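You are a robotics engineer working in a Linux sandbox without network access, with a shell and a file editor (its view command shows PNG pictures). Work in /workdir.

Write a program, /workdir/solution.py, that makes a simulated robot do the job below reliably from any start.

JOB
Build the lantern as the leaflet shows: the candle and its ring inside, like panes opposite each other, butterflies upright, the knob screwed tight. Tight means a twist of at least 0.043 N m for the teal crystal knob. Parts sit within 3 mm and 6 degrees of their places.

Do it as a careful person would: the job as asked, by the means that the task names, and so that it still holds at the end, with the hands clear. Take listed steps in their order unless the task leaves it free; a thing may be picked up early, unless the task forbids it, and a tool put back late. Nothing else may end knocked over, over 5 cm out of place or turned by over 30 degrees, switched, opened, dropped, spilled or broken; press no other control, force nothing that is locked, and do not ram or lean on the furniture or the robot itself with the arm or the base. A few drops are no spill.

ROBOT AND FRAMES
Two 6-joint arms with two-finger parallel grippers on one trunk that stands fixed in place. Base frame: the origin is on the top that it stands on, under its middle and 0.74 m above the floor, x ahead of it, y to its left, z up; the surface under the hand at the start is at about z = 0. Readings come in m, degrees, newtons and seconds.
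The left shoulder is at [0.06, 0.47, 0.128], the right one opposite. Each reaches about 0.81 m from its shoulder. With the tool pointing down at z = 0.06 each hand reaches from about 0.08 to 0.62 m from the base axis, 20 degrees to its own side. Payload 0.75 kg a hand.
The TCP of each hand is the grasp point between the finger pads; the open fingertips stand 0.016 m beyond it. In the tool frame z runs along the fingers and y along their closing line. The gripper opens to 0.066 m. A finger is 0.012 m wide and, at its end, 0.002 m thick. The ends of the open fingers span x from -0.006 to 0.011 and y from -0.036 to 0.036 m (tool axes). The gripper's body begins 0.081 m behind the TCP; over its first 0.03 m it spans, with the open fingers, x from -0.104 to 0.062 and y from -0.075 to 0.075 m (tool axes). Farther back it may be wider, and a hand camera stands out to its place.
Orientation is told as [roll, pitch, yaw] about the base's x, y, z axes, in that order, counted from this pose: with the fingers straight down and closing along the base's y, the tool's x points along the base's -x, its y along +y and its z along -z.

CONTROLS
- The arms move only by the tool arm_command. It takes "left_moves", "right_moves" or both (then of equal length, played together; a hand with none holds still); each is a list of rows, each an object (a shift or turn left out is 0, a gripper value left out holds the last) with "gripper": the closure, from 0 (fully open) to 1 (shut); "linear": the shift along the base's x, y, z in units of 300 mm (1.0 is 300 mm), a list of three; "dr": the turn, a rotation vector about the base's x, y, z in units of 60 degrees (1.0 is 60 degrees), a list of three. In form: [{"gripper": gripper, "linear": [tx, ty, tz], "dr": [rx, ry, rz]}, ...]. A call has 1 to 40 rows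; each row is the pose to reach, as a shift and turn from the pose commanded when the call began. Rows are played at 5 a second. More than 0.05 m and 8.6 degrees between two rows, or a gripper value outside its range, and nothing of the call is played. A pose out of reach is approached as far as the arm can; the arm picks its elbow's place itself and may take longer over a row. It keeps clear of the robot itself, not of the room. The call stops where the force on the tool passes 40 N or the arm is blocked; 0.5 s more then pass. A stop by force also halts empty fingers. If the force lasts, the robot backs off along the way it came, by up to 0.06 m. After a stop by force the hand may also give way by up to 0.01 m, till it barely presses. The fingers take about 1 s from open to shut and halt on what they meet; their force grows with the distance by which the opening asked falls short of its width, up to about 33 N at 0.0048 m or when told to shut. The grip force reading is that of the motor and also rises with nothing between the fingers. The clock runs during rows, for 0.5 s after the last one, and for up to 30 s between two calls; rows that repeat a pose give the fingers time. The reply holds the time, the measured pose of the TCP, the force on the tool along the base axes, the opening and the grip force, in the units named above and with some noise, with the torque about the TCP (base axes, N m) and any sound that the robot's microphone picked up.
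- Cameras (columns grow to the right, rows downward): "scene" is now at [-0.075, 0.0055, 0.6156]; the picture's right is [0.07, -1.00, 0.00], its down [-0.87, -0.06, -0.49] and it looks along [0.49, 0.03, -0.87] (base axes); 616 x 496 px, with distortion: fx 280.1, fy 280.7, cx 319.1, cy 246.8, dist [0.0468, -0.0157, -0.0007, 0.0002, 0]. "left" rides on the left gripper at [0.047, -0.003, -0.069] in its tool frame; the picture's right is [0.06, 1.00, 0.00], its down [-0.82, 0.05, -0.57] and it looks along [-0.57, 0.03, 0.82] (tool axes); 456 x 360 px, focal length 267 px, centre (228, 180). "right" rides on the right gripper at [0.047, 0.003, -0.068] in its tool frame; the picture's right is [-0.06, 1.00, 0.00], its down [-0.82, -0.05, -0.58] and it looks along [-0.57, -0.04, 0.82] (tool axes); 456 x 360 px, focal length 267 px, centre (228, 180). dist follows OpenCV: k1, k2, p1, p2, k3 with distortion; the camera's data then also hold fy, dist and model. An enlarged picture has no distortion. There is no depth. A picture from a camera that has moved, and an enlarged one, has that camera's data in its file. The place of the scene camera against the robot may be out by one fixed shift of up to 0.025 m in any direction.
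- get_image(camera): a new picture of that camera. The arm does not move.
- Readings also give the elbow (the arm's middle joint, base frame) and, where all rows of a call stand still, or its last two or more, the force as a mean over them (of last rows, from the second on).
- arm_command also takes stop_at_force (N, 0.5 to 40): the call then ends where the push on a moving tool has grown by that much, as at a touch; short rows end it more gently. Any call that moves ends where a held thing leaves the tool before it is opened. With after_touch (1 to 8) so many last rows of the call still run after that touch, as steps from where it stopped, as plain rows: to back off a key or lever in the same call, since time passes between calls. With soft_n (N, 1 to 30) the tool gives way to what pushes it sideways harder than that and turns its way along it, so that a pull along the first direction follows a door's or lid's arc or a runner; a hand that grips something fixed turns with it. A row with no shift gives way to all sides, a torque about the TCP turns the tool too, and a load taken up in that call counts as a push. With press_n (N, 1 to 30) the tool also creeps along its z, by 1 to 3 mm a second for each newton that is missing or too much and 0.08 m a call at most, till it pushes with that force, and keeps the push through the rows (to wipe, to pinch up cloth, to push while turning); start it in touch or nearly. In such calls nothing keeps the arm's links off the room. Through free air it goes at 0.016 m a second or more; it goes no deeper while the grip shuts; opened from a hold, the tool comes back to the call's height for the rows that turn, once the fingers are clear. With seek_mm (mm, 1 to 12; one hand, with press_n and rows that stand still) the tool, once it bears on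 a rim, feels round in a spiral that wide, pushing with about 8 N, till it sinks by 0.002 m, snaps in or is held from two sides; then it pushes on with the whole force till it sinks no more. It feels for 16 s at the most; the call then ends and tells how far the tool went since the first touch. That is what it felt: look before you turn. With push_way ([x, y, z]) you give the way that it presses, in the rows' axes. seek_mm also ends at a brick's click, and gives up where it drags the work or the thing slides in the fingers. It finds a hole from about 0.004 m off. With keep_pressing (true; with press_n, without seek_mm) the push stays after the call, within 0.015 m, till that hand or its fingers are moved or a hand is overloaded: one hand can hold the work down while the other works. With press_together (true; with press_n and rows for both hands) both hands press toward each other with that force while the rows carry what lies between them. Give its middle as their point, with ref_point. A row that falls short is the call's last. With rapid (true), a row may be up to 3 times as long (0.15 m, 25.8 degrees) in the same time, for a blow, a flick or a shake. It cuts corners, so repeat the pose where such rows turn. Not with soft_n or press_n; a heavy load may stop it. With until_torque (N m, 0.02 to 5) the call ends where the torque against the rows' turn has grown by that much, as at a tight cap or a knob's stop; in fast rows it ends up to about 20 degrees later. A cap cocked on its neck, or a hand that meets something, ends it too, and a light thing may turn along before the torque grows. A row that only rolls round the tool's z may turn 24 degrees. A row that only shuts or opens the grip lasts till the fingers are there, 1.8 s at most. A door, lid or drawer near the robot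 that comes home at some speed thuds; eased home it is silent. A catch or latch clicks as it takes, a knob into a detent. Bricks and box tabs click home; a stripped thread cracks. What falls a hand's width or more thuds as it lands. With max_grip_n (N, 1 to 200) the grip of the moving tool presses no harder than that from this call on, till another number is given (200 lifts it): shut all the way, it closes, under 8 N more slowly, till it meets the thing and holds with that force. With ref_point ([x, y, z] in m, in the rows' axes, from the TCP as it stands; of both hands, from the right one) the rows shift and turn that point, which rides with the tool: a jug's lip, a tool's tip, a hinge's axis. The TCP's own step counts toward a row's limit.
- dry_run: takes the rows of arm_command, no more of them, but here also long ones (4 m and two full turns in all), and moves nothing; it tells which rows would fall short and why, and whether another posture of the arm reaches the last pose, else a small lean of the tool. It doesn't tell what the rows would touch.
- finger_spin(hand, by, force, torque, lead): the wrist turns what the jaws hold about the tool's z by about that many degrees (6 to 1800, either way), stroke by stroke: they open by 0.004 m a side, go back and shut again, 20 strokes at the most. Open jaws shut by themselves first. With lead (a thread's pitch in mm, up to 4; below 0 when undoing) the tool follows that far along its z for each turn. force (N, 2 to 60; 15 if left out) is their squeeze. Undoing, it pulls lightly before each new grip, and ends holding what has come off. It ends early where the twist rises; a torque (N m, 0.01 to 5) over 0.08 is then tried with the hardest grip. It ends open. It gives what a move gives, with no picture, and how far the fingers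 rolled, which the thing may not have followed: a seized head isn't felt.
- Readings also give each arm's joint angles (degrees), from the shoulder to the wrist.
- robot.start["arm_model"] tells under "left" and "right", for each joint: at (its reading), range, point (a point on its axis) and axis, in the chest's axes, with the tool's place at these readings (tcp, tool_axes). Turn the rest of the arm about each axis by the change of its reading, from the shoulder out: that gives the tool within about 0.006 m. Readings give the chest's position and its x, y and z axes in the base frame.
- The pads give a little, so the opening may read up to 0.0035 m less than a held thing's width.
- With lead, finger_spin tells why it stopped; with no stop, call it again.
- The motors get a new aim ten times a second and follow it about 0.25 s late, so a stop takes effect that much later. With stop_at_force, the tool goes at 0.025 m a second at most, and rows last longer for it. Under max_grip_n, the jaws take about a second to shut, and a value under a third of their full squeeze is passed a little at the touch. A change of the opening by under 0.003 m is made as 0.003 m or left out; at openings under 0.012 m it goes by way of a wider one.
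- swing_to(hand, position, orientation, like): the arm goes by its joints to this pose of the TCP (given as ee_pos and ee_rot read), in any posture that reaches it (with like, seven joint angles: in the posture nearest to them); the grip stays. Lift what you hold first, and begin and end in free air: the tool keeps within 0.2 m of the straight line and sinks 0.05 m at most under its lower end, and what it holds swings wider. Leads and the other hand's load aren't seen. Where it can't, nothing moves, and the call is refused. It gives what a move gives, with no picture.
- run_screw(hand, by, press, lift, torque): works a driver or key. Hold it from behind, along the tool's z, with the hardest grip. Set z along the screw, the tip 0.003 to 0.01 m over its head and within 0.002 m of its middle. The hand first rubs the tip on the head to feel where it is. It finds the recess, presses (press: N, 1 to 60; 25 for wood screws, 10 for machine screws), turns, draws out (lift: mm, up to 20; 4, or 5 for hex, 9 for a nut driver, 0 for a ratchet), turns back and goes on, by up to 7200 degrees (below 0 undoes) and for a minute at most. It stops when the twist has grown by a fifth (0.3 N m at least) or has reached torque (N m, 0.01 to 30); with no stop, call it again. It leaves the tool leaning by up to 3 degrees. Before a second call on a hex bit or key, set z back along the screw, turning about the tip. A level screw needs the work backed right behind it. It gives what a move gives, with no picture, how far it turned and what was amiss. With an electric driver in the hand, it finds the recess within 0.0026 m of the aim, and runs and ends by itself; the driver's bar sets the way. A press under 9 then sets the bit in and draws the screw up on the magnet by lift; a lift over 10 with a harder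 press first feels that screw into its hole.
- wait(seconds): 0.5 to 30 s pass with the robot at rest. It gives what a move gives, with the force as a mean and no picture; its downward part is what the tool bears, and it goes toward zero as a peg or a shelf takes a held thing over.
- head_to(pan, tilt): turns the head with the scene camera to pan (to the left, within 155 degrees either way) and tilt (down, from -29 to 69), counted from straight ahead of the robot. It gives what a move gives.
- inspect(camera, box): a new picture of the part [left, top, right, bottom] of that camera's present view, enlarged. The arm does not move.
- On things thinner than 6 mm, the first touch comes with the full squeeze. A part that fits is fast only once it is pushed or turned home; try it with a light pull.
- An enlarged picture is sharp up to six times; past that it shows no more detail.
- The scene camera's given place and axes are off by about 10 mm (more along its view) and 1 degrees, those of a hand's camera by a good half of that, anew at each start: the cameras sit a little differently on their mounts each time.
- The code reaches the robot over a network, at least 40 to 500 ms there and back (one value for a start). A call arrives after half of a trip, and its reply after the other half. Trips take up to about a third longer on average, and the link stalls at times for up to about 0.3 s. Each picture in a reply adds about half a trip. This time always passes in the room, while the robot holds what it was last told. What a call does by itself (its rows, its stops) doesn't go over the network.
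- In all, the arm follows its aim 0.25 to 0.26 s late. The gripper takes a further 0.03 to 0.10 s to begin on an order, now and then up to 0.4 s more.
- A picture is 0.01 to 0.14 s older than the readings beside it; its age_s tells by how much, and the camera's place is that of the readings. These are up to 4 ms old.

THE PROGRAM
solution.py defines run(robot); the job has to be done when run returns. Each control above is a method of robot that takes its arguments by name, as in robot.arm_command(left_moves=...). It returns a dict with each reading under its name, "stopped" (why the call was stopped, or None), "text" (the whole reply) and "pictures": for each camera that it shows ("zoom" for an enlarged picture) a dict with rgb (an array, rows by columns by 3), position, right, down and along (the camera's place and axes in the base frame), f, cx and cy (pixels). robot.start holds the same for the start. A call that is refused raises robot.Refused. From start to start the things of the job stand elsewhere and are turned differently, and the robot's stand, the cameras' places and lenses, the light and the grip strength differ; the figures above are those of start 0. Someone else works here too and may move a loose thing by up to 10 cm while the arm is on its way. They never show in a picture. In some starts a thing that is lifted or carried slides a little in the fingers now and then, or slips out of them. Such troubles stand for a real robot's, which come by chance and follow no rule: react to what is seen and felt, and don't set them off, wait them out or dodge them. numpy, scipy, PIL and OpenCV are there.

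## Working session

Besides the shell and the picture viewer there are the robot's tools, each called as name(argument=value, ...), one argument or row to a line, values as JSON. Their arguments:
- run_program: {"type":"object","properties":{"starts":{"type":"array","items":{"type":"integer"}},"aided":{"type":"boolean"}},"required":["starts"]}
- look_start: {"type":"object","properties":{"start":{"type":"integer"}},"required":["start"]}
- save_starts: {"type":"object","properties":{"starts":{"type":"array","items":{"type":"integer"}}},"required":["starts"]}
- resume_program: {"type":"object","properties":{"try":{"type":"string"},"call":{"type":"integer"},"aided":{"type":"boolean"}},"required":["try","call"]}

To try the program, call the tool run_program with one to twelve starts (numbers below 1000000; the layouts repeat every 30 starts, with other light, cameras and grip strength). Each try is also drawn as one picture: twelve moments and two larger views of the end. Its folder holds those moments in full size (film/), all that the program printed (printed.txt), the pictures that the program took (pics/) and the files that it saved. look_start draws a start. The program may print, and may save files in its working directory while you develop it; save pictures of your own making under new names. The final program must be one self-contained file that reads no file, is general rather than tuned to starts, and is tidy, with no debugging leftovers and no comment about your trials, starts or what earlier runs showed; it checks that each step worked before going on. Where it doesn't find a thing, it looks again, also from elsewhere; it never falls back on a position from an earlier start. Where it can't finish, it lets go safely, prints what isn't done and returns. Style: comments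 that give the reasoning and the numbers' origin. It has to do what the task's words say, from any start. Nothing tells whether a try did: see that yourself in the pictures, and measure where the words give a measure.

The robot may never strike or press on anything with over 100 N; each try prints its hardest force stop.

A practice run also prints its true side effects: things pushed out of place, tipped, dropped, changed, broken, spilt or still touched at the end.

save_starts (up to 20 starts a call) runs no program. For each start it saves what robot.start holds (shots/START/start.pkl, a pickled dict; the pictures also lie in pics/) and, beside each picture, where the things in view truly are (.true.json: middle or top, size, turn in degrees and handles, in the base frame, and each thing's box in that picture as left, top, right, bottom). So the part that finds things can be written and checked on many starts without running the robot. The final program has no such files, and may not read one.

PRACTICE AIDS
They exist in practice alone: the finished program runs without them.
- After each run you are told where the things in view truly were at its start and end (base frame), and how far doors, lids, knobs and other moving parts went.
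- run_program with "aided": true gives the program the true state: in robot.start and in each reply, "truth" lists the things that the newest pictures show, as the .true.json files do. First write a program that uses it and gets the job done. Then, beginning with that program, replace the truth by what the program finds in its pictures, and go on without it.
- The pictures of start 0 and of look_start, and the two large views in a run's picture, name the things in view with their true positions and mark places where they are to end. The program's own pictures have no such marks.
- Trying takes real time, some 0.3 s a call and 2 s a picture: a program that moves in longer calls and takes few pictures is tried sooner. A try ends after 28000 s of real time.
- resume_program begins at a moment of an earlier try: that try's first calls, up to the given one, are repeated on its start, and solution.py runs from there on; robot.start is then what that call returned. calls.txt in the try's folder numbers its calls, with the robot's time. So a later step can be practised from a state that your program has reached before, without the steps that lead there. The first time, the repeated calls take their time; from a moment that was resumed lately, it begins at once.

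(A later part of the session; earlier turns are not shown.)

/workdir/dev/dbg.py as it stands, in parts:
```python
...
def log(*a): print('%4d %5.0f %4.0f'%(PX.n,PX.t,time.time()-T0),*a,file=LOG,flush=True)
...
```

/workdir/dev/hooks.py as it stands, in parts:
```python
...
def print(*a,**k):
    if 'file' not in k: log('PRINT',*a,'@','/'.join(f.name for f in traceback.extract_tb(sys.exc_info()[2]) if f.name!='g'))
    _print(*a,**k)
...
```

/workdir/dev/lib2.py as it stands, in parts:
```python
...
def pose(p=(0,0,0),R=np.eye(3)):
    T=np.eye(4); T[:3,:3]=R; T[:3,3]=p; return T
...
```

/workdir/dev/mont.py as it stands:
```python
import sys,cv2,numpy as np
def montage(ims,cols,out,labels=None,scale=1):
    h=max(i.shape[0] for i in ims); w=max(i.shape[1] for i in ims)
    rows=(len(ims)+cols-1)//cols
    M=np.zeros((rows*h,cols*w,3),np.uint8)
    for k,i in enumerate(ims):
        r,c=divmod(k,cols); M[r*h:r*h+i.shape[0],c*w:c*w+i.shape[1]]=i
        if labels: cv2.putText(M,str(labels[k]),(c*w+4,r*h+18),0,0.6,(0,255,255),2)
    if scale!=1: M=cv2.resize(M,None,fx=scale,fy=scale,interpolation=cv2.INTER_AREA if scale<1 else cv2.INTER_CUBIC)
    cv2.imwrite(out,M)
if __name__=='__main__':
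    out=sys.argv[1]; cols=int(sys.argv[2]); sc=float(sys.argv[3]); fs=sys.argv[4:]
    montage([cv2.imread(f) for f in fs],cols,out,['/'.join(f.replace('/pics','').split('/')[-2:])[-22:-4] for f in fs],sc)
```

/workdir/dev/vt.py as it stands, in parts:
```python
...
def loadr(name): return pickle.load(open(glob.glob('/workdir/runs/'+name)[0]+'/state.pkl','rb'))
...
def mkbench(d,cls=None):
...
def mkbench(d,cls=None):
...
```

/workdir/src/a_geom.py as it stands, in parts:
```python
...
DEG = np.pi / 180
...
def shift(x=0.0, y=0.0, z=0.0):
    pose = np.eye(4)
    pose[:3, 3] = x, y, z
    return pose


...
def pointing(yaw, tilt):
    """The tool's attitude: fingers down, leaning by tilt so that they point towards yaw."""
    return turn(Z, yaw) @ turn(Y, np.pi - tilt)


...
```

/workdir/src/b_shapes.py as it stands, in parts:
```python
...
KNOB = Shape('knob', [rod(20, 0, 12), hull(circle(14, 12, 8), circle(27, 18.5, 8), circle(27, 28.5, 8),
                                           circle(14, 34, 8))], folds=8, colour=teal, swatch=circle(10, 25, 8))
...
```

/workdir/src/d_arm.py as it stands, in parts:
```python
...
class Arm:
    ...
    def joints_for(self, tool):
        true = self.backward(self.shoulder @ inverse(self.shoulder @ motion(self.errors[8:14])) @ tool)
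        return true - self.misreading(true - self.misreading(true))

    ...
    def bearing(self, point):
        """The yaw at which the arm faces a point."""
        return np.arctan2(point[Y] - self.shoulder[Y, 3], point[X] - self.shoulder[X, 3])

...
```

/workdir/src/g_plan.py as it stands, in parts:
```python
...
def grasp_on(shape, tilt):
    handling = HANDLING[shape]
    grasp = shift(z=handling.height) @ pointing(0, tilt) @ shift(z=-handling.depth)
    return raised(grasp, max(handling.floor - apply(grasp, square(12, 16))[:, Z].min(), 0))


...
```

run_program(
  starts=[1,9,12,20,16,22,3,23,4,6,15,29],
  aided=true,
)

```text
start 1: the program ran to its end; ended at 2687 s after 1470 calls; force stops 2, the hardest at 45 N; side effects: ln pane2 is still touched; picture: runs/033_start1/film.png
truly, at the start (base frame, m): lantern base middle [0.247, -0.047, 0.021], turned -43.0 degrees; cream votive candle middle [0.096, 0.1, 0.045], turned -79.0 degrees; gold candle ring middle [0.102, -0.108, 0.014], turned 4.0 degrees; lantern post middle [0.201, 0.09, 0.082], turned -90.0 degrees; butterfly pane middle [0.199, -0.19, 0.066], turned -90.0 degrees; lantern post middle [0.249, 0.09, 0.082], turned -90.0 degrees; teal pane middle [0.295, -0.19, 0.066], turned -90.0 degrees; lantern post middle [0.297, 0.09, 0.082], turned -90.0 degrees; butterfly pane middle [0.247, -0.19, 0.066], turned -90.0 degrees; lantern post middle [0.345, 0.09, 0.082], turned -90.0 degrees; teal pane middle [0.343, -0.19, 0.066], turned -90.0 degrees; lantern roof middle [0.247, 0.281, 0.033], turned -23.0 degrees; teal crystal knob middle [0.223, -0.278, 0.022], turned -45.0 degrees; leaflet middle [0.49, -0.035, 0.133], turned -90.0 degrees; post rack middle [0.273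, 0.09, 0.019], turned -90.0 degrees; green project board middle [0.223, -0.035, 0.004], turned -90.0 degrees
truly, at the end (base frame, m): lantern base middle [0.261, -0.04, 0.021], turned 11.0 degrees; cream votive candle middle [0.261, -0.04, 0.064], turned -81.0 degrees; gold candle ring middle [0.261, -0.039, 0.04], turned -15.0 degrees; lantern post middle [0.226, -0.092, 0.079], turned -84.0 degrees; butterfly pane middle [0.199, -0.189, 0.066], turned -90.0 degrees; lantern post middle [0.312, -0.075, 0.079], turned -169.0 degrees; teal pane middle [0.295, -0.189, 0.066], turned -90.0 degrees; lantern post middle [0.209, -0.005, 0.079], turned -164.0 degrees; butterfly pane middle [0.25, -0.185, 0.076], turned -90.0 degrees; lantern post middle [0.296, 0.011, 0.079], turned -169.0 degrees; teal pane middle [0.343, -0.189, 0.066], turned -90.0 degrees; lantern roof middle [0.247, 0.282, 0.033], turned -23.0 degrees; teal crystal knob middle [0.224, -0.277, 0.022], turned -45.0 degrees; pane rack middle [0.274, -0.189, 0.02], turned -90.0 degrees; green project board middle [0.223, -0.034, 0.004], turned -90.0 degrees; leaflet middle [0.49, -0.035, 0.133], turned -90.0 degrees
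Trying again, as the butterfly pane cannot be made out in the hand.
Trying again, as the butterfly pane cannot be made out in the hand.
Trying again, as the butterfly pane does not go in.
Trying again, as the butterfly pane cannot be made out in the hand.
Trying again, as the butterfly pane does not go in.
Trying again, as the butterfly pane cannot be made out in the hand.
Trying again, as the butterfly pane does not go in.
Trying again, as the butterfly pane cannot be made out in the hand.
Giving up, as the butterfly pane cannot be made out in the hand. Not fitted: butterfly pane, butterfly pane, teal pane, teal pane, roof, knob. The knob is not tight.

start 9: the program ran to its end; ended at 2864 s after 1310 calls; force stops 0; side effects: none; picture: runs/033_start9/film.png
truly, at the start (base frame, m): lantern base middle [0.286, -0.029, 0.021], turned 22.0 degrees; cream votive candle middle [0.119, 0.192, 0.045], turned 54.0 degrees; gold candle ring middle [0.124, -0.189, 0.014], turned -80.0 degrees; lantern post middle [0.201, 0.09, 0.082], turned -90.0 degrees; butterfly pane middle [0.199, -0.19, 0.066], turned -90.0 degrees; lantern post middle [0.249, 0.09, 0.082], turned -90.0 degrees; teal pane middle [0.295, -0.19, 0.066], turned -90.0 degrees; lantern post middle [0.297, 0.09, 0.082], turned -90.0 degrees; butterfly pane middle [0.247, -0.19, 0.066], turned -90.0 degrees; lantern post middle [0.345, 0.09, 0.082], turned -90.0 degrees; teal pane middle [0.343, -0.19, 0.066], turned -90.0 degrees; lantern roof middle [0.273, 0.207, 0.033], turned -90.0 degrees; teal crystal knob middle [0.256, -0.327, 0.022], turned -49.0 degrees; post rack middle [0.273, 0.09, 0.019], turned -90.0 degrees; leaflet middle [0.49, -0.035, 0.133], turned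 -90.0 degrees; pane rack middle [0.273, -0.19, 0.02], turned -90.0 degrees
truly, at the end (base frame, m): lantern base middle [0.261, -0.035, 0.021], turned 101.0 degrees; lantern post middle [0.209, 0.0, 0.079], turned -80.0 degrees; butterfly pane middle [0.218, -0.043, 0.08], turned -79.0 degrees; lantern post middle [0.313, -0.07, 0.079], turned -169.0 degrees; teal pane middle [0.253, 0.007, 0.08], turned -169.0 degrees; lantern post middle [0.226, -0.087, 0.079], turned -81.0 degrees; butterfly pane middle [0.305, -0.026, 0.08], turned -79.0 degrees; lantern post middle [0.296, 0.016, 0.079], turned -167.0 degrees; teal pane middle [0.27, -0.078, 0.08], turned -168.0 degrees; lantern roof middle [0.261, -0.035, 0.159], turned -79.0 degrees; teal crystal knob middle [0.257, -0.327, 0.022], turned -50.0 degrees; pane rack middle [0.268, -0.192, 0.02], turned -91.0 degrees; post rack middle [0.272, 0.092, 0.019], turned -90.0 degrees; green project board middle [0.223, -0.035, 0.004], turned -90.0 degrees; leaflet middle [0.49, -0.035, 0.133], turned -90.0 degrees
Trying again, as the butterfly pane does not go in.
Trying again, as the butterfly pane does not go in.
Trying again, as the butterfly pane does not go in.
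Trying again, as the lantern is not where it was.
Trying again, as the base is nowhere to be seen.
Trying again, as the base is nowhere to be seen.
Trying again, as the base is nowhere to be seen.
Trying again, as the base is nowhere to be seen.
Trying again, as the base is nowhere to be seen.
Trying again, as the base is nowhere to be seen.
Trying again, as the base is nowhere to be seen.
Giving up, as the base is nowhere to be seen. Not fitted: roof, knob. The knob is not tight.

start 12: the program ran to its end; ended at 2311 s after 1335 calls; force stops 0; side effects: none; picture: runs/033_start12/film.png
truly, at the start (base frame, m): lantern base middle [0.247, -0.047, 0.021], turned 103.0 degrees; cream votive candle middle [0.014, 0.174, 0.019], turned 85.0 degrees; gold candle ring middle [0.124, -0.235, 0.014], turned 86.0 degrees; lantern post middle [0.199, 0.101, 0.082], turned -90.0 degrees; butterfly pane middle [0.197, -0.179, 0.066], turned -90.0 degrees; lantern post middle [0.247, 0.101, 0.082], turned -90.0 degrees; teal pane middle [0.293, -0.179, 0.066], turned -90.0 degrees; lantern post middle [0.295, 0.101, 0.082], turned -90.0 degrees; butterfly pane middle [0.245, -0.179, 0.066], turned -90.0 degrees; lantern post middle [0.343, 0.101, 0.082], turned -90.0 degrees; teal pane middle [0.341, -0.179, 0.066], turned -90.0 degrees; lantern roof middle [0.239, 0.313, 0.032], turned -17.0 degrees; teal crystal knob middle [0.34, -0.297, 0.022], turned -84.0 degrees; post rack middle [0.271, 0.101, 0.019], turned -90.0 degrees; pane rack middle [0.271, -0.179, 0.02], turned -90.0 degrees; green project board middle [0.221, -0.024, 0.004], turned -90.0 degrees
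truly, at the end (base frame, m): lantern base middle [0.268, -0.03, 0.021], turned 104.0 degrees; cream votive candle middle [0.268, -0.029, 0.064], turned -74.0 degrees; gold candle ring middle [0.268, -0.029, 0.04], turned 145.0 degrees; lantern post middle [0.215, 0.002, 0.079], turned -76.0 degrees; butterfly pane middle [0.202, -0.177, 0.066], turned -90.0 degrees; lantern post middle [0.321, -0.062, 0.079], turned -167.0 degrees; teal pane middle [0.293, -0.178, 0.066], turned -90.0 degrees; lantern post middle [0.236, -0.083, 0.079], turned -80.0 degrees; butterfly pane middle [0.245, -0.178, 0.066], turned -90.0 degrees; lantern post middle [0.3, 0.024, 0.079], turned -166.0 degrees; teal pane middle [0.341, -0.178, 0.066], turned -90.0 degrees; lantern roof middle [0.239, 0.314, 0.032], turned -17.0 degrees; teal crystal knob middle [0.34, -0.297, 0.022], turned -84.0 degrees; pane rack middle [0.271, -0.178, 0.02], turned -90.0 degrees; post rack middle [0.27, 0.106, 0.019], turned -89.0 degrees; leaflet middle [0.49, -0.035, 0.133], turned -90.0 degrees
Trying again, as the butterfly pane does not go in.
Trying again, as the butterfly pane does not go in.
Trying again, as the butterfly pane cannot be made out in the hand.
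Trying again, as the butterfly pane cannot be made out in the hand.
Trying again, as the butterfly pane cannot be made out in the hand.
Trying again, as the butterfly pane does not go in.
Trying again, as the butterfly pane does not go in.
Trying again, as the butterfly pane does not go in.
Giving up, as the butterfly pane does not go in. Not fitted: butterfly pane, butterfly pane, teal pane, teal pane, roof, knob. The knob is not tight.

start 20: the program ran to its end; ended at 1265 s after 616 calls; force stops 0; side effects: none; picture: runs/033_start20/film.png
truly, at the start (base frame, m): lantern base middle [0.315, -0.01, 0.021], turned 176.0 degrees; cream votive candle middle [0.1, 0.171, 0.045], turned 41.0 degrees; gold candle ring middle [0.108, -0.12, 0.014], turned -25.0 degrees; lantern post middle [0.201, 0.09, 0.082], turned -90.0 degrees; butterfly pane middle [0.199, -0.19, 0.066], turned -90.0 degrees; lantern post middle [0.249, 0.09, 0.082], turned -90.0 degrees; teal pane middle [0.295, -0.19, 0.066], turned -90.0 degrees; lantern post middle [0.297, 0.09, 0.082], turned -90.0 degrees; butterfly pane middle [0.247, -0.19, 0.066], turned -90.0 degrees; lantern post middle [0.345, 0.09, 0.082], turned -90.0 degrees; teal pane middle [0.343, -0.19, 0.066], turned -90.0 degrees; lantern roof middle [0.295, 0.232, 0.033], turned -169.0 degrees; teal crystal knob middle [0.218, -0.336, 0.022], turned 147.0 degrees; post rack middle [0.273, 0.09, 0.019], turned -90.0 degrees; leaflet middle [0.496, -0.025, 0.133], turned -89.0 degrees; pane rack middle [0.273, -0.19, 0.02], turned -90.0 degrees
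truly, at the end (base frame, m): lantern base middle [0.268, -0.044, 0.021], turned -166.0 degrees; lantern post middle [0.215, -0.012, 0.079], turned -76.0 degrees; butterfly pane middle [0.225, -0.055, 0.08], turned -76.0 degrees; teal pane middle [0.257, -0.001, 0.08], turned -166.0 degrees; lantern post middle [0.236, -0.097, 0.079], turned -76.0 degrees; lantern post middle [0.3, 0.01, 0.079], turned -167.0 degrees; teal pane middle [0.278, -0.087, 0.08], turned -166.0 degrees; lantern roof middle [0.268, -0.044, 0.159], turned 105.0 degrees; teal crystal knob middle [0.268, -0.044, 0.191], turned -75.0 degrees; pane rack middle [0.271, -0.191, 0.02], turned -90.0 degrees; post rack middle [0.273, 0.09, 0.019], turned -90.0 degrees; green project board middle [0.223, -0.035, 0.004], turned -90.0 degrees; leaflet middle [0.496, -0.025, 0.133], turned -89.0 degrees
The lantern is built and its knob is tight.

start 16: the program ran to its end; ended at 1321 s after 650 calls; force stops 0; side effects: none; picture: runs/033_start16/film.png
truly, at the start (base frame, m): lantern base middle [0.356, -0.03, 0.021], turned -133.0 degrees; cream votive candle middle [0.22, 0.116, 0.045], turned 149.0 degrees; gold candle ring middle [0.219, -0.016, 0.014], turned 75.0 degrees; lantern post middle [0.301, 0.09, 0.082], turned -90.0 degrees; butterfly pane middle [0.299, -0.19, 0.066], turned -90.0 degrees; lantern post middle [0.349, 0.09, 0.082], turned -90.0 degrees; teal pane middle [0.395, -0.19, 0.066], turned -90.0 degrees; lantern post middle [0.397, 0.09, 0.082], turned -90.0 degrees; butterfly pane middle [0.347, -0.19, 0.066], turned -90.0 degrees; lantern post middle [0.445, 0.09, 0.082], turned -90.0 degrees; teal pane middle [0.443, -0.19, 0.066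], turned -90.0 degrees; lantern roof middle [0.406, 0.267, 0.033], turned 62.0 degrees; teal crystal knob middle [0.461, -0.292, 0.022], turned -3.0 degrees; post rack middle [0.373, 0.09, 0.019], turned -90.0 degrees; pane rack middle [0.373, -0.19, 0.02], turned -90.0 degrees; green project board middle [0.323, -0.035, 0.004], turned -90.0 degrees
truly, at the end (base frame, m): lantern base middle [0.338, -0.038, 0.021], turned -165.0 degrees; cream votive candle middle [0.337, -0.039, 0.064], turned 113.0 degrees; gold candle ring middle [0.337, -0.038, 0.04], turned 59.0 degrees; lantern post middle [0.307, -0.092, 0.079], turned -75.0 degrees; butterfly pane middle [0.327, 0.005, 0.08], turned -165.0 degrees; lantern post middle [0.392, -0.069, 0.079], turned -167.0 degrees; teal pane middle [0.296, -0.05, 0.08], turned -75.0 degrees; lantern post middle [0.369, 0.016, 0.079], turned -165.0 degrees; lantern post middle [0.284, -0.007, 0.079], turned -75.0 degrees; lantern roof middle [0.338, -0.038, 0.159], turned 104.0 degrees; teal crystal knob middle [0.338, -0.038, 0.197], turned -74.0 degrees; pane rack middle [0.371, -0.19, 0.02], turned -90.0 degrees; post rack middle [0.372, 0.091, 0.019], turned -90.0 degrees; green project board middle [0.323, -0.035, 0.004], turned -90.0 degrees
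Trying again, as there is no free way for the right arm.
Trying again, as there is no free way for the right arm.
Trying again, as there is no free way for the right arm.
Trying again, as there is no free way for the right arm.
Trying again, as there is no free way for the right arm.
Trying again, as there is no free way for the right arm.
Trying again, as there is no free way for the right arm.
Trying again, as there is no free way for the right arm.
Giving up, as there is no free way for the right arm. Not fitted: nothing. The knob is not tight.

start 22: the program ran to its end; ended at 1187 s after 648 calls; force stops 0; side effects: none; picture: runs/033_start22/film.png
truly, at the start (base frame, m): lantern base middle [0.323, -0.035, 0.021], turned -90.0 degrees; cream votive candle middle [0.231, 0.196, 0.045], turned -7.0 degrees; gold candle ring middle [0.217, 0.022, 0.014], turned 137.0 degrees; lantern post middle [0.301, 0.09, 0.082], turned -90.0 degrees; butterfly pane middle [0.299, -0.19, 0.066], turned -90.0 degrees; lantern post middle [0.349, 0.09, 0.082], turned -90.0 degrees; teal pane middle [0.395, -0.19, 0.066], turned -90.0 degrees; lantern post middle [0.397, 0.09, 0.082], turned -90.0 degrees; butterfly pane middle [0.347, -0.19, 0.066], turned -90.0 degrees; lantern post middle [0.445, 0.09, 0.082], turned -90.0 degrees; teal pane middle [0.443, -0.19, 0.066], turned -90.0 degrees; lantern roof middle [0.42, 0.203, 0.033], turned -90.0 degrees; teal crystal knob middle [0.306, -0.286, 0.022], turned -107.0 degrees; post rack middle [0.373, 0.09, 0.019], turned -90.0 degrees; green project board middle [0.323, -0.035, 0.004], turned -90.0 degrees; pane rack middle [0.373, -0.19, 0.02], turned -90.0 degrees
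truly, at the end (base frame, m): lantern base middle [0.336, -0.042, 0.021], turned -165.0 degrees; lantern post middle [0.305, -0.096, 0.079], turned -75.0 degrees; lantern post middle [0.39, -0.073, 0.079], turned -165.0 degrees; teal pane middle [0.294, -0.054, 0.08], turned -75.0 degrees; lantern post middle [0.367, 0.012, 0.079], turned -164.0 degrees; butterfly pane middle [0.347, -0.085, 0.08], turned -164.0 degrees; lantern post middle [0.282, -0.011, 0.079], turned -73.0 degrees; lantern roof middle [0.336, -0.042, 0.159], turned -75.0 degrees; teal crystal knob middle [0.336, -0.042, 0.197], turned -75.0 degrees; pane rack middle [0.372, -0.19, 0.02], turned -90.0 degrees; post rack middle [0.371, 0.09, 0.019], turned -89.0 degrees; green project board middle [0.323, -0.035, 0.004], turned -90.0 degrees
Trying again, as there is no free way for the right arm.
Trying again, as there is no free way for the right arm.
Trying again, as there is no free way for the right arm.
Trying again, as there is no free way for the right arm.
Trying again, as there is no free way for the right arm.
Trying again, as there is no free way for the right arm.
Trying again, as there is no free way for the right arm.
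Trying again, as there is no free way for the right arm.
Giving up, as there is no free way for the right arm. Not fitted: nothing. The knob is not tight.

start 3: the program ran to its end; ended at 1591 s after 711 calls; force stops 0; side effects: none; picture: runs/033_start3/film.png
truly, at the start (base frame, m): lantern base middle [0.253, -0.034, 0.021], turned -92.0 degrees; cream votive candle middle [0.165, 0.183, 0.045], turned 66.0 degrees; gold candle ring middle [0.101, -0.055, 0.014], turned 170.0 degrees; lantern post middle [0.201, 0.09, 0.082], turned -90.0 degrees; butterfly pane middle [0.199, -0.19, 0.066], turned -90.0 degrees; lantern post middle [0.249, 0.09, 0.082], turned -90.0 degrees; teal pane middle [0.295, -0.19, 0.066], turned -90.0 degrees; lantern post middle [0.297, 0.09, 0.082], turned -90.0 degrees; butterfly pane middle [0.247, -0.19, 0.066], turned -90.0 degrees; lantern post middle [0.345, 0.09, 0.082], turned -90.0 degrees; teal pane middle [0.343, -0.19, 0.066], turned -90.0 degrees; lantern roof middle [0.273, 0.207, 0.033], turned -90.0 degrees; teal crystal knob middle [0.079, -0.261, 0.022], turned 75.0 degrees; post rack middle [0.273, 0.09, 0.019], turned -90.0 degrees; leaflet middle [0.497, -0.023, 0.133], turned -90.0 degrees; pane rack middle [0.273, -0.19, 0.02], turned -90.0 degrees
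truly, at the end (base frame, m): lantern base middle [0.271, -0.04, 0.021], turned -75.0 degrees; lantern post middle [0.217, -0.008, 0.079], turned -75.0 degrees; butterfly pane middle [0.228, -0.051, 0.08], turned -76.0 degrees; lantern post middle [0.325, -0.072, 0.079], turned -166.0 degrees; teal pane middle [0.259, 0.003, 0.08], turned -165.0 degrees; lantern post middle [0.239, -0.094, 0.079], turned -75.0 degrees; lantern post middle [0.302, 0.014, 0.079], turned -165.0 degrees; teal pane middle [0.281, -0.082, 0.08], turned -166.0 degrees; lantern roof middle [0.271, -0.04, 0.159], turned -75.0 degrees; teal crystal knob middle [0.271, -0.04, 0.191], turned -75.0 degrees; pane rack middle [0.273, -0.19, 0.02], turned -90.0 degrees; post rack middle [0.273, 0.09, 0.019], turned -89.0 degrees; green project board middle [0.223, -0.035, 0.004], turned -90.0 degrees; leaflet middle [0.497, -0.023, 0.133], turned -90.0 degrees
The lantern is built and its knob is tight.

start 23: the program ran to its end; ended at 1810 s after 932 calls; force stops 0; side effects: none; picture: runs/033_start23/film.png
truly, at the start (base frame, m): lantern base middle [0.28, -0.015, 0.021], turned 176.0 degrees; cream votive candle middle [0.104, 0.199, 0.045], turned 120.0 degrees; gold candle ring middle [0.147, -0.074, 0.014], turned 34.0 degrees; lantern post middle [0.198, 0.087, 0.082], turned -90.0 degrees; butterfly pane middle [0.197, -0.193, 0.066], turned -90.0 degrees; lantern post middle [0.246, 0.087, 0.082], turned -90.0 degrees; teal pane middle [0.293, -0.193, 0.066], turned -90.0 degrees; lantern post middle [0.294, 0.087, 0.082], turned -90.0 degrees; butterfly pane middle [0.245, -0.193, 0.066], turned -90.0 degrees; lantern post middle [0.342, 0.087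, 0.082], turned -90.0 degrees; teal pane middle [0.341, -0.193, 0.066], turned -90.0 degrees; lantern roof middle [0.295, 0.255, 0.033], turned -137.0 degrees; teal crystal knob middle [0.282, -0.296, 0.022], turned -156.0 degrees; post rack middle [0.27, 0.087, 0.019], turned -90.0 degrees; pane rack middle [0.271, -0.193, 0.02], turned -90.0 degrees; leaflet middle [0.497, -0.058, 0.133], turned -90.0 degrees
truly, at the end (base frame, m): lantern base middle [0.264, -0.037, 0.021], turned -165.0 degrees; lantern post middle [0.21, -0.006, 0.079], turned -75.0 degrees; lantern post middle [0.318, -0.068, 0.079], turned -164.0 degrees; lantern post middle [0.233, -0.091, 0.079], turned -74.0 degrees; butterfly pane middle [0.221, -0.049, 0.08], turned -75.0 degrees; lantern post middle [0.295, 0.017, 0.079], turned -164.0 degrees; teal pane middle [0.275, -0.08, 0.08], turned -164.0 degrees; lantern roof middle [0.264, -0.037, 0.159], turned 105.0 degrees; teal crystal knob middle [0.264, -0.037, 0.191], turned -162.0 degrees; pane rack middle [0.269, -0.193, 0.02], turned -90.0 degrees; post rack middle [0.27, 0.089, 0.019], turned -90.0 degrees; leaflet middle [0.497, -0.058, 0.133], turned -90.0 degrees; green project board middle [0.221, -0.038, 0.004], turned -90.0 degrees
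Trying again, as the butterfly pane does not go in.
The lantern is built and its knob is tight.

start 4: the program ran to its end; ended at 3050 s after 1680 calls; force stops 0; side effects: none; picture: runs/033_start4/film.png
truly, at the start (base frame, m): lantern base middle [0.287, -0.057, 0.021], turned -168.0 degrees; cream votive candle middle [0.001, 0.1, 0.037], turned 22.0 degrees; gold candle ring middle [0.104, -0.048, 0.014], turned -153.0 degrees; lantern post middle [0.201, 0.09, 0.082], turned -90.0 degrees; butterfly pane middle [0.199, -0.19, 0.066], turned -90.0 degrees; lantern post middle [0.249, 0.09, 0.082], turned -90.0 degrees; teal pane middle [0.295, -0.19, 0.066], turned -90.0 degrees; lantern post middle [0.297, 0.09, 0.082], turned -90.0 degrees; butterfly pane middle [0.247, -0.19, 0.066], turned -90.0 degrees; lantern post middle [0.345, 0.09, 0.082], turned -90.0 degrees; teal pane middle [0.343, -0.19, 0.066], turned -90.0 degrees; lantern roof middle [0.347, 0.27, 0.033], turned -128.0 degrees; teal crystal knob middle [0.231, -0.325, 0.022], turned -87.0 degrees; pane rack middle [0.273, -0.19, 0.02], turned -90.0 degrees; post rack middle [0.273, 0.09, 0.019], turned -90.0 degrees; green project board middle [0.223, -0.035, 0.004], turned -90.0 degrees
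truly, at the end (base frame, m): lantern base middle [0.261, -0.035, 0.021], turned -165.0 degrees; cream votive candle middle [0.261, -0.035, 0.064], turned 59.0 degrees; gold candle ring middle [0.262, -0.034, 0.04], turned 161.0 degrees; lantern post middle [0.23, -0.089, 0.079], turned -169.0 degrees; butterfly pane middle [0.203, -0.188, 0.066], turned -90.0 degrees; lantern post middle [0.207, -0.004, 0.079], turned -161.0 degrees; teal pane middle [0.295, -0.189, 0.066], turned -90.0 degrees; lantern post middle [0.292, 0.019, 0.079], turned -164.0 degrees; butterfly pane middle [0.247, -0.189, 0.066], turned -90.0 degrees; lantern post middle [0.315, -0.066, 0.079], turned -72.0 degrees; teal pane middle [0.343, -0.189, 0.066], turned -90.0 degrees; lantern roof middle [0.347, 0.271, 0.033], turned -128.0 degrees; teal crystal knob middle [0.231, -0.324, 0.022], turned -87.0 degrees; pane rack middle [0.273, -0.189, 0.02], turned -90.0 degrees; post rack middle [0.272, 0.091, 0.019], turned -90.0 degrees; green project board middle [0.223, -0.034, 0.004], turned -90.0 degrees
Trying again, as the butterfly pane does not go in.
Trying again, as the butterfly pane does not go in.
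Trying again, as the butterfly pane does not go in.
Trying again, as the butterfly pane does not go in.
Trying again, as the butterfly pane does not go in.
Trying again, as the butterfly pane cannot be made out in the hand.
Trying again, as the butterfly pane does not go in.
Trying again, as the butterfly pane does not go in.
Giving up, as the butterfly pane does not go in. Not fitted: butterfly pane, butterfly pane, teal pane, teal pane, roof, knob. The knob is not tight.

start 6: the program ran to its end; ended at 1327 s after 681 calls; force stops 0; side effects: none; picture: runs/033_start6/film.png
truly, at the start (base frame, m): lantern base middle [0.301, -0.018, 0.021], turned -96.0 degrees; cream votive candle middle [0.143, 0.113, 0.045], turned -9.0 degrees; gold candle ring middle [0.145, -0.045, 0.014], turned -23.0 degrees; lantern post middle [0.201, 0.09, 0.082], turned -90.0 degrees; butterfly pane middle [0.199, -0.19, 0.066], turned -90.0 degrees; lantern post middle [0.249, 0.09, 0.082], turned -90.0 degrees; teal pane middle [0.295, -0.19, 0.066], turned -90.0 degrees; lantern post middle [0.297, 0.09, 0.082], turned -90.0 degrees; butterfly pane middle [0.247, -0.19, 0.066], turned -90.0 degrees; lantern post middle [0.345, 0.09, 0.082], turned -90.0 degrees; teal pane middle [0.343, -0.19, 0.066], turned -90.0 degrees; lantern roof middle [0.262, 0.301, 0.032], turned 165.0 degrees; teal crystal knob middle [0.144, -0.26, 0.022], turned -130.0 degrees; leaflet middle [0.499, 0.067, 0.133], turned -90.0 degrees; post rack middle [0.273, 0.09, 0.019], turned -90.0 degrees; pane rack middle [0.273, -0.19, 0.02], turned -90.0 degrees
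truly, at the end (base frame, m): lantern base middle [0.27, -0.039, 0.021], turned -76.0 degrees; lantern post middle [0.238, -0.092, 0.079], turned -76.0 degrees; lantern post middle [0.216, -0.007, 0.079], turned -166.0 degrees; lantern post middle [0.301, 0.015, 0.079], turned -166.0 degrees; butterfly pane middle [0.227, -0.049, 0.08], turned -76.0 degrees; lantern post middle [0.323, -0.07, 0.079], turned -76.0 degrees; teal pane middle [0.28, -0.081, 0.08], turned -166.0 degrees; lantern roof middle [0.269, -0.038, 0.159], turned -165.0 degrees; teal crystal knob middle [0.269, -0.038, 0.191], turned -76.0 degrees; pane rack middle [0.273, -0.19, 0.02], turned -90.0 degrees; post rack middle [0.273, 0.09, 0.019], turned -90.0 degrees; leaflet middle [0.499, 0.067, 0.133], turned -90.0 degrees; green project board middle [0.223, -0.035, 0.004], turned -90.0 degrees
The lantern is built and its knob is tight.

start 15: the program ran to its end; ended at 1376 s after 622 calls; force stops 0; side effects: none; picture: runs/033_start15/film.png
truly, at the start (base frame, m): lantern base middle [0.272, -0.053, 0.021], turned 110.0 degrees; cream votive candle middle [0.13, 0.184, 0.045], turned 24.0 degrees; gold candle ring middle [0.119, -0.089, 0.014], turned 142.0 degrees; lantern post middle [0.201, 0.09, 0.082], turned -90.0 degrees; butterfly pane middle [0.199, -0.19, 0.066], turned -90.0 degrees; lantern post middle [0.249, 0.09, 0.082], turned -90.0 degrees; teal pane middle [0.295, -0.19, 0.066], turned -90.0 degrees; lantern post middle [0.297, 0.09, 0.082], turned -90.0 degrees; butterfly pane middle [0.247, -0.19, 0.066], turned -90.0 degrees; lantern post middle [0.345, 0.09, 0.082], turned -90.0 degrees; teal pane middle [0.343, -0.19, 0.066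], turned -90.0 degrees; lantern roof middle [0.28, 0.266, 0.033], turned 73.0 degrees; teal crystal knob middle [0.266, -0.315, 0.022], turned 40.0 degrees; post rack middle [0.273, 0.09, 0.019], turned -90.0 degrees; pane rack middle [0.273, -0.19, 0.02], turned -90.0 degrees; green project board middle [0.223, -0.035, 0.004], turned -90.0 degrees
truly, at the end (base frame, m): lantern base middle [0.259, -0.038, 0.021], turned 105.0 degrees; lantern post middle [0.205, -0.007, 0.079], turned -75.0 degrees; butterfly pane middle [0.216, -0.05, 0.08], turned -75.0 degrees; teal pane middle [0.247, 0.005, 0.08], turned -165.0 degrees; lantern post middle [0.228, -0.092, 0.079], turned -74.0 degrees; lantern post middle [0.291, 0.016, 0.079], turned -165.0 degrees; teal pane middle [0.271, -0.081, 0.08], turned -165.0 degrees; lantern roof middle [0.259, -0.038, 0.159], turned 15.0 degrees; teal crystal knob middle [0.259, -0.038, 0.191], turned -73.0 degrees; pane rack middle [0.273, -0.191, 0.02], turned -90.0 degrees; post rack middle [0.273, 0.091, 0.019], turned -90.0 degrees; green project board middle [0.223, -0.035, 0.004], turned -90.0 degrees; leaflet middle [0.495, -0.028, 0.133], turned -90.0 degrees
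The lantern is built and its knob is tight.

start 29: the program ran to its end; ended at 1405 s after 740 calls; force stops 0; side effects: none; picture: runs/033_start29/film.png
truly, at the start (base frame, m): lantern base middle [0.33, -0.065, 0.021], turned 176.0 degrees; cream votive candle middle [0.129, 0.082, 0.037], turned -79.0 degrees; gold candle ring middle [0.205, -0.164, 0.014], turned 169.0 degrees; lantern post middle [0.301, 0.09, 0.082], turned -90.0 degrees; butterfly pane middle [0.299, -0.19, 0.066], turned -90.0 degrees; lantern post middle [0.349, 0.09, 0.082], turned -90.0 degrees; teal pane middle [0.395, -0.19, 0.066], turned -90.0 degrees; lantern post middle [0.397, 0.09, 0.082], turned -90.0 degrees; butterfly pane middle [0.347, -0.19, 0.066], turned -90.0 degrees; lantern post middle [0.445, 0.09, 0.082], turned -90.0 degrees; teal pane middle [0.443, -0.19, 0.066], turned -90.0 degrees; lantern roof middle [0.326, 0.22, 0.033], turned 141.0 degrees; teal crystal knob middle [0.312, -0.281, 0.022], turned -70.0 degrees; post rack middle [0.373, 0.09, 0.019], turned -90.0 degrees; green project board middle [0.323, -0.035, 0.004], turned -90.0 degrees; pane rack middle [0.373, -0.19, 0.02], turned -90.0 degrees
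truly, at the end (base frame, m): lantern base middle [0.268, -0.045, 0.021], turned -76.0 degrees; lantern post middle [0.321, -0.077, 0.079], turned -166.0 degrees; lantern post middle [0.299, 0.009, 0.079], turned -166.0 degrees; lantern post middle [0.214, -0.013, 0.079], turned -166.0 degrees; lantern post middle [0.235, -0.099, 0.079], turned -166.0 degrees; teal pane middle [0.277, -0.088, 0.08], turned -166.0 degrees; lantern roof middle [0.267, -0.045, 0.159], turned -166.0 degrees; teal crystal knob middle [0.267, -0.045, 0.191], turned -75.0 degrees; pane rack middle [0.372, -0.19, 0.02], turned -90.0 degrees; post rack middle [0.372, 0.092, 0.019], turned -90.0 degrees; green project board middle [0.323, -0.035, 0.004], turned -90.0 degrees
The lantern is built and its knob is tight.
```

```bash
cd /workdir; export W=120; n=$(grep -m1 "== butterfly" runs/033_start4/log.txt | awk '{print $1}'); dev/L 033_start4 $n $((n+70)); echo;  n=$(grep -m1 "== butterfly" runs/033_start12/log.txt | awk '{print $1}'); dev/L 033_start12 $n $((n+50))
```

```text
371 register v76 0.79 0.5 -0.1 -0.2 | -0.1 -0.2 -0.1 az 98
371 stands_at post True 0.75 -0.6 0.6 0.1 | -0.2 0.2 -8.3
371 == butterfly pane right cost 0.00 tilt 0 from (204.0 -193.3 14.0) to (222.8 -50.4 27.6) q [ 67 19 83
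373 eye_up v77 0.87 0.7 -0.1 0.3 | 0.3 -1.9 0 TRUE(-3.3 3.9 -0.3) t0
375 eye_up v78 0.91 -0.2 -0.2 -0.1 | -0.1 0.4 0.4 TRUE(-3.2 4.1 -0.2) t0
377 line_up True -0.6 0 4.1 | 0.3 0 -0.1
380 picked 0.6 -0.3 -1.7 | 0.2 0 -0.1 open 1.9
385 register v79 0.78 -0.2 0.4 0.3 | 0 -0.1 -0.1 az 56
388 register v80 0.77 0.4 -0.8 -1.4 | -0.1 -0.1 -0.2 az 120
388 gauge 0.76 0 -0.1 0.7 | -0.5 0.2 -0.6 TRUE(-4.2 4.1 -1.4) t1
395 line_up True 0.1 -0.4 4.6 | 0 0.1 0
400 lower 93 -0.9 0.5 93.0 | 0 0.1 0.3
401 register v81 0.82 0.1 -0.3 -0.9 | -0.1 -0.2 0 az 120
401 gauge 0.74 2.0 -6.2 1.6 | -3.9 -1.3 -1.0 TRUE(-4.8 6.7 -3.1) t0
401 sunk False
401 enter butterfly pane False
405 register v82 0.80 -0.4 -0.2 0.2 | 0 -0.1 -0.2 az 57
407 register v83 0.77 -0.5 -0.4 -0.7 | 0.1 0.1 -0.3 az 99
407 gauge 0.80 -0.3 -0.1 0.1 | -0.1 0 0.4 TRUE(-4.0 4.1 -1.5) t0
414 line_up True -0.3 -0.1 1.8 | -0.3 0.2 0.1
418 lower 93 -1.1 -0.1 93.8 | -0.2 0 0.4
419 register v84 0.76 -0.5 -0.1 -0.5 | 0 0 0 az 99
419 gauge 0.84 0.6 -0.4 0.2 | -0.1 0 -0.1 TRUE(-4.4 4.7 -1.6) t0
419 sunk True
425 lower 5 1.0 1.7 7.2 | 0.3 -0.2 0.1
427 lower -1 2.1 2.3 4.6 | 0.5 -0.3 0
428 press -0.1 0 -0.5 | 0.2 0 0.2
429 register v85 0.58 -0.5 -0.3 -0.1 | 0 0.2 0 az 99
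429 gauge 0.78 -0.9 1.5 -0.3 | 0.5 0.4 -0.5 TRUE(-4.0 2.8 -1.4) t1
429 sunk False
429 enter butterfly pane False
432 register v86 0.77 -0.3 0 0.6 | 0 -0.1 0 az 56
435 register v87 0.76 0.6 -0.7 -1.6 | -0.1 -0.1 -0.1 az 120
435 gauge 0.77 0.4 0.2 -0.1 | -0.1 -0.2 -0.4 TRUE(-4.0 3.7 -1.7) t1

370 register v78 0.76 0.3 0.5 0.1 | 0.3 0 -0.2 az -101
370 stands_at post True 0.68 1.8 0.7 -0.9 | -0.4 -0.2 -5.9
370 == butterfly pane right cost 0.00 tilt 0 from (198.9 -177.4 14.0) to (223.0 -40.0 27.1) q [ 67 21 81
372 eye_up v79 0.89 0 0.4 0.2 | 0.5 -2.1 0 TRUE(0.6 -2.7 -0.2) t0
374 eye_up v80 0.84 0.5 -0.2 0.4 | -0.1 -0.1 -0.1 TRUE(0.1 -2.5 -0.6) t0
376 line_up True 0 0.4 3.8 | -0.1 -0.3 0
379 picked 0.8 0.5 -0.5 | -0.2 0.2 0 open 1.8
383 register v81 0.72 1.1 0.5 0.3 | -0.1 -0.2 0.2 az 58
386 register v82 0.74 0.2 0.7 0.2 | -0.2 0.1 -0.1 az 121
386 gauge 0.77 -0.4 0 2.7 | 0.1 -0.4 -0.4 TRUE(2.1 -0.5 -0.6) t1
391 line_up True -0.3 -0.4 3.7 | -0.2 0.2 0
396 lower 93 -0.3 -0.2 92.5 | -0.1 0.2 0
397 register v83 0.79 0.3 0.7 0.1 | -0.2 0.1 -0.1 az 120
397 gauge 0.67 0.9 -2.3 0.2 | -1.7 -0.4 0.1 TRUE(1.6 -0.1 -0.8) t1
397 sunk True
403 lower 5 1.8 0.3 7.0 | 0.3 -0.2 -0.1
405 lower -1 2.4 1.3 6.9 | 0.8 -0.5 -0.1
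406 press 0 0.6 -0.1 | 0.2 -0.1 0
407 register v84 0.75 0.4 1.3 -0.4 | 0 0.1 0 az 120
407 gauge 0.43 -1.6 3.2 -14.8 | -5.7 -1.1 0.1 TRUE(3.8 -9.3 9.0) t1
407 sunk False
407 enter butterfly pane False
411 register v85 0.64 0.7 0.3 0.1 | 0 0 0 az 57
414 register v86 0.73 0.5 0.3 0 | -0.2 0.1 -0.3 az 121
414 gauge 0.77 0 -0.4 -6.3 | -0.9 -0.2 0.3 TRUE(2.1 -1.0 0.2) t1
419 line_up True -0.1 -0.5 2.8 | -0.1 0 -0.1
```

```bash
cd /workdir && cat > dev/raw.py <<'E'
exec(open('/workdir/dev/vt.py').read())
ims=[]
for a in sys.argv[1:]:
    if '_' in a: st=loadr(a); continue
    ims.append(cv2.resize(cv2.imdecode(st['views'][int(a)]['png'],1)[...,::-1],None,fx=1.5,fy=1.5,interpolation=cv2.INTER_CUBIC))
while len(ims)%2: ims.append(ims[0]*0)
cv2.imwrite('/tmp/a.png',np.vstack([np.hstack(ims[i:i+2]) for i in range(0,len(ims),2)]))
E
python3 dev/raw.py 033_start4 84 85 033_start12 83 84; for r in runs/033_*; do echo -n "$(basename $r): "; awk '/== (butt|teal)/{p=1; match($0,/to \([^)]*\)/); printf "\n   %s ", substr($0,RSTART+3,RLENGTH-9)} /== (roof|knob)/{p=0} p&&/ lower -1/{printf "%s ", $8}' $r/log.txt | cut -c1-80 | tr '\n' ' '; echo; done
```

```text
033_start1:     (222.2 -48.5 1.6 1.8 3.9 1.7 1.5 1.6 2.0 2.3 1.7 1.4 1.4 1.9 1.8 1.6 1.7 1.7  
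033_start12:     (223.0 -40.0 6.9 2.0 1.8 1.3 1.5 1.3 1.1 1.3 1.6 1.1 1.6 1.5 1.4 1.3 1.8 1.4  
033_start15:     (221.3 -50.6 1.9     (306.4 -28.3 1.8     (252.7 3.1 0.8     (275.0 -82.0 1.0  
033_start16:     (324.0 4.6 1.5     (347.0 -80.4 0.5     (378.0 -26.4 2.0     (293.0 -49.4 1.1  
033_start20:     (222.5 -50.8 1.9     (307.6 -28.4 1.3     (253.9 2.9 1.6     (276.3 -82.1 0.2 0.6  
033_start22:     (324.3 2.3 1.2     (347.8 -82.5 0.2     (378.4 -28.3 0.7     (293.6 -51.8 2.1  
033_start23:     (222.8 -50.9 1.2 1.3 1.1 1.7 0.5     (308.0 -28.8 1.2     (254.3 2.7 0.6     (276.4 -82.5 0.3  
033_start29:     (222.3 -51.7 1.5     (307.3 -28.9 1.4     (253.4 2.2 0.9     (276.2 -82.8 0.9 0.9 0.2  
033_start3:     (222.2 -50.5 0.7     (307.3 -28.1 1.5     (253.5 3.2 1.0     (275.9 -81.9 0.1 1.3  
033_start4:     (222.8 -50.4 4.6 1.3 1.7 0.5 0.7 1.3 1.8 1.2 0.1 2.2 1.4 1.4 1.5 0.7 1.4 0.5  
033_start6:     (221.9 -49.5 1.3     (307.1 -27.3 0.9     (253.4 4.2 4.0     (275.6 -81.0 -0.5 1.1  
033_start9:     (219.7 -46.8 1.1 1.8 6.0 4.0 0.8 1.5 1.0 1.4 0.7 1.2 1.3 1.1 0.4 1.0 1.4 0.9     (306.3 -30.8 0.2     (255.0 4.5 1.0     (271.0 -82.1 0.4  
```

View /tmp/a.png

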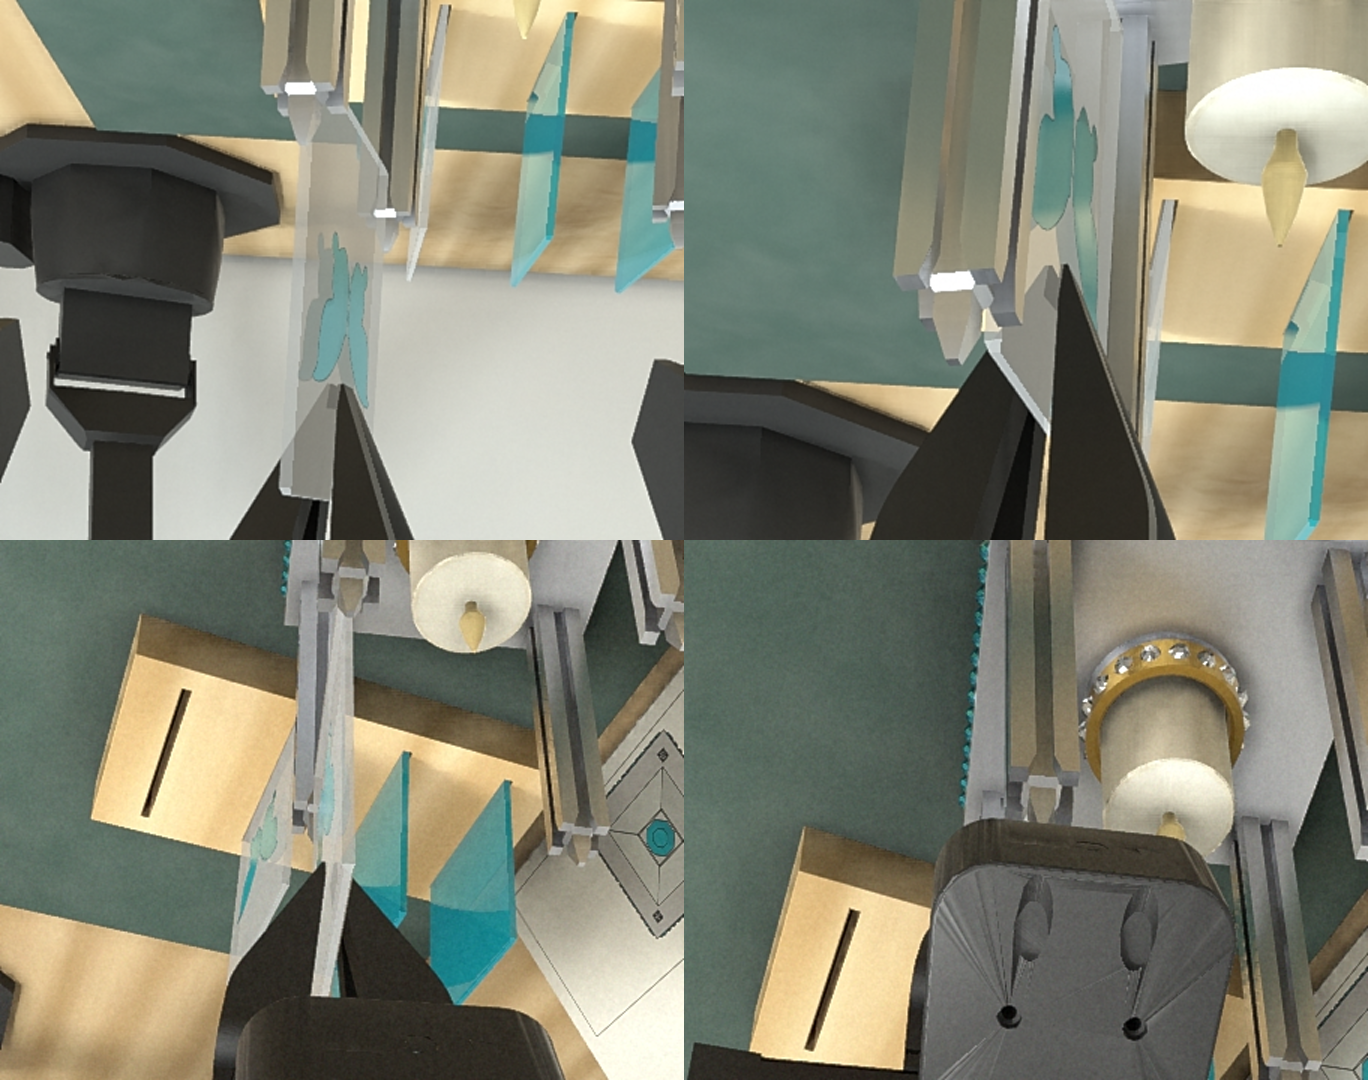

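```bash
cd /workdir && export W=120; n=$(grep -m1 "enter roof" runs/033_start9/log.txt | awk '{print $1}'); dev/L 033_start9 $((n-1)) $((n+12)); grep -h "stands_at" runs/033_*/log.txt | grep -v TROUBLE | sed 's/ pane//' | awk '{k=$5; s[k]=s[k]" "$7} END{for(k in s) print k,s[k]}' | python3 -c "
import sys
for l in sys.stdin:
    w=l.split(); v=sorted(x for x in w[1:] if x[0]=='0'); print(w[0],len(v),v[:4],v[len(v)//2:][:1])"
cat > /tmp/c.py <<'E'
exec(open('/workdir/dev/vt.py').read())
import re
for r in sorted(glob.glob('/workdir/runs/033_*')):
    L=[l.split() for l in open(r+'/log.txt')]; o=[];k=0;reg=[]
    for w in L:
        if len(w)<5: continue
        if w[3]=='enter': k=0
        if w[3]=='register':
            k+=1
            if w[4][0]=='v': reg.append((float(w[5]),w[4]))
        if w[3]=='stands_at' and k>1: o.append('%s:%d'%(w[4],k))
    print(r[-8:],o,sorted(reg)[:3])
E
python3 /tmp/c.py; grep -h "cannot be made" runs/033_*/log.txt | grep PRINT | sed 's/.*@//' | sort | uniq -c
```

```text
1049 lower -1 0.3 0.1 0.4 | 0 0 0
1050 register v185 0.58 1.3 -0.4 1.8 | -0.1 0.1 0 az -57
1050 gauge 0.72 0 0.3 -1.5 | 0.1 -0.5 -0.5 TRUE(-1.9 3.3 1.0) t0
1050 sunk True
1050 enter roof True
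1054 register TROUBLE the lantern is not where it was
1054 stands_at TROUBLE the lantern is not where it was
1054 PRINT Trying again, as the lantern is not where it was. @ persist/advance/insert/stands_at/register
1062 confirm base False v189
butterfly 18 ['0.71', '0.71', '0.72', '0.73'] ['0.77']
Trying 0 [] []
ring 12 ['0.59', '0.74', '0.75', '0.79'] ['0.81']
candle 12 ['0.75', '0.80', '0.80', '0.80'] ['0.83']
knob 14 ['0.84', '0.85', '0.85', '0.86'] ['0.88']
roof 8 ['0.65', '0.66', '0.85', '0.85'] ['0.86']
post 48 ['0.57', '0.58', '0.58', '0.59'] ['0.72']
teal 18 ['0.57', '0.60', '0.60', '0.61'] ['0.70']
3_start1 [] [(0.59, 'v200'), (0.62, 'v106'), (0.63, 'v172')]
_start12 ['post:2'] [(0.61, 'v124'), (0.61, 'v166'), (0.61, 'v200')]
_start15 ['teal:3', 'knob:2'] [(0.51, 'v101'), (0.55, 'v102'), (0.68, 'v94')]
_start16 [] [(0.57, 'v114'), (0.6, 'v80'), (0.62, 'v109')]
_start20 ['knob:2'] [(0.48, 'v107'), (0.6, 'v106'), (0.65, 'v77')]
_start22 [] [(0.42, 'v111'), (0.57, 'v112'), (0.58, 'v116')]
_start23 ['teal:3', 'knob:2'] [(0.47, 'v140'), (0.57, 'v139'), (0.65, 'v125')]
_start29 ['post:2', 'knob:2'] [(0.5, 'v118'), (0.58, 'v114'), (0.67, 'v117')]
3_start3 ['knob:2'] [(0.46, 'v112'), (0.58, 'v118'), (0.66, 'v111')]
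3_start4 [] [(0.58, 'v85'), (0.65, 'v180'), (0.7, 'v208')]
3_start6 ['knob:2'] [(0.5, 'v109'), (0.61, 'v108'), (0.62, 'v101')]
3_start9 ['teal:2'] [(0.58, 'v185'), (0.66, 'v184'), (0.67, 'v140')]
      9  persist/advance/insert/enter/sunk/gauge
      1  run/build/persist/advance/insert/enter/sunk/gauge
```

```bash
cd /workdir && cat > /tmp/r2.py <<'E'
exec(open('/workdir/dev/vt.py').read())
for run in ('033_start16','033_start22'):
    st=loadr(run); b=mkbench(st['views'][-1]); L,R=b.arms
    g=grasp_on(KNOB,0)
    for t in (0,10,17):
      T=shift(*(b.knob.pose@g)[:3,3])@pointing(R.bearing(b.knob.middle),t*DEG)
      print(t,[ (R.joints_for(T@shift(z=-s))/DEG).round()[1:5] for s in (0,.02,.035)],[ (L.joints_for(T@shift(z=-s))/DEG).round()[2] for s in (0,.02,.035)])
    print([(t.name,(t.pose[:2,3]*1e3).round()) for t in mkbench(st['views'][41]).things if t.name in ('base','ring','candle','board')])
E
python3 /tmp/r2.py
```

```text
0 [array([ 36.,  39.,  -1., 105.]), array([ 39.,  30.,  -1., 111.]), array([ 47.,  12.,  -1., 122.])] [np.float64(11.0), np.float64(11.0), np.float64(11.0)]
10 [array([25., 58., -1., 87.]), array([25., 55., -1., 90.]), array([26., 51., -1., 93.])] [np.float64(11.0), np.float64(11.0), np.float64(11.0)]
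17 [array([20., 68., -1., 75.]), array([19., 66., -1., 78.]), array([18., 64., -1., 81.])] [np.float64(11.0), np.float64(11.0), np.float64(11.0)]
[('board', array([321., -35.])), ('base', array([335., -38.])), ('candle', array([217., 116.])), ('ring', array([217., -17.]))]
0 [array([ 35.,  41.,   0., 106.]), array([ 37.,  32.,   0., 111.]), array([ 41.,  22.,   0., 118.])] [np.float64(12.0), np.float64(12.0), np.float64(12.0)]
10 [array([25., 59.,  0., 88.]), array([24., 55.,  0., 92.]), array([25., 52.,  0., 94.])] [np.float64(12.0), np.float64(12.0), np.float64(12.0)]
17 [array([19., 69.,  0., 77.]), array([18., 67.,  0., 80.]), array([17., 65.,  0., 82.])] [np.float64(12.0), np.float64(12.0), np.float64(12.0)]
[('board', array([323., -33.])), ('base', array([336., -40.])), ('candle', array([230., 196.])), ('ring', array([217.,  23.]))]
```

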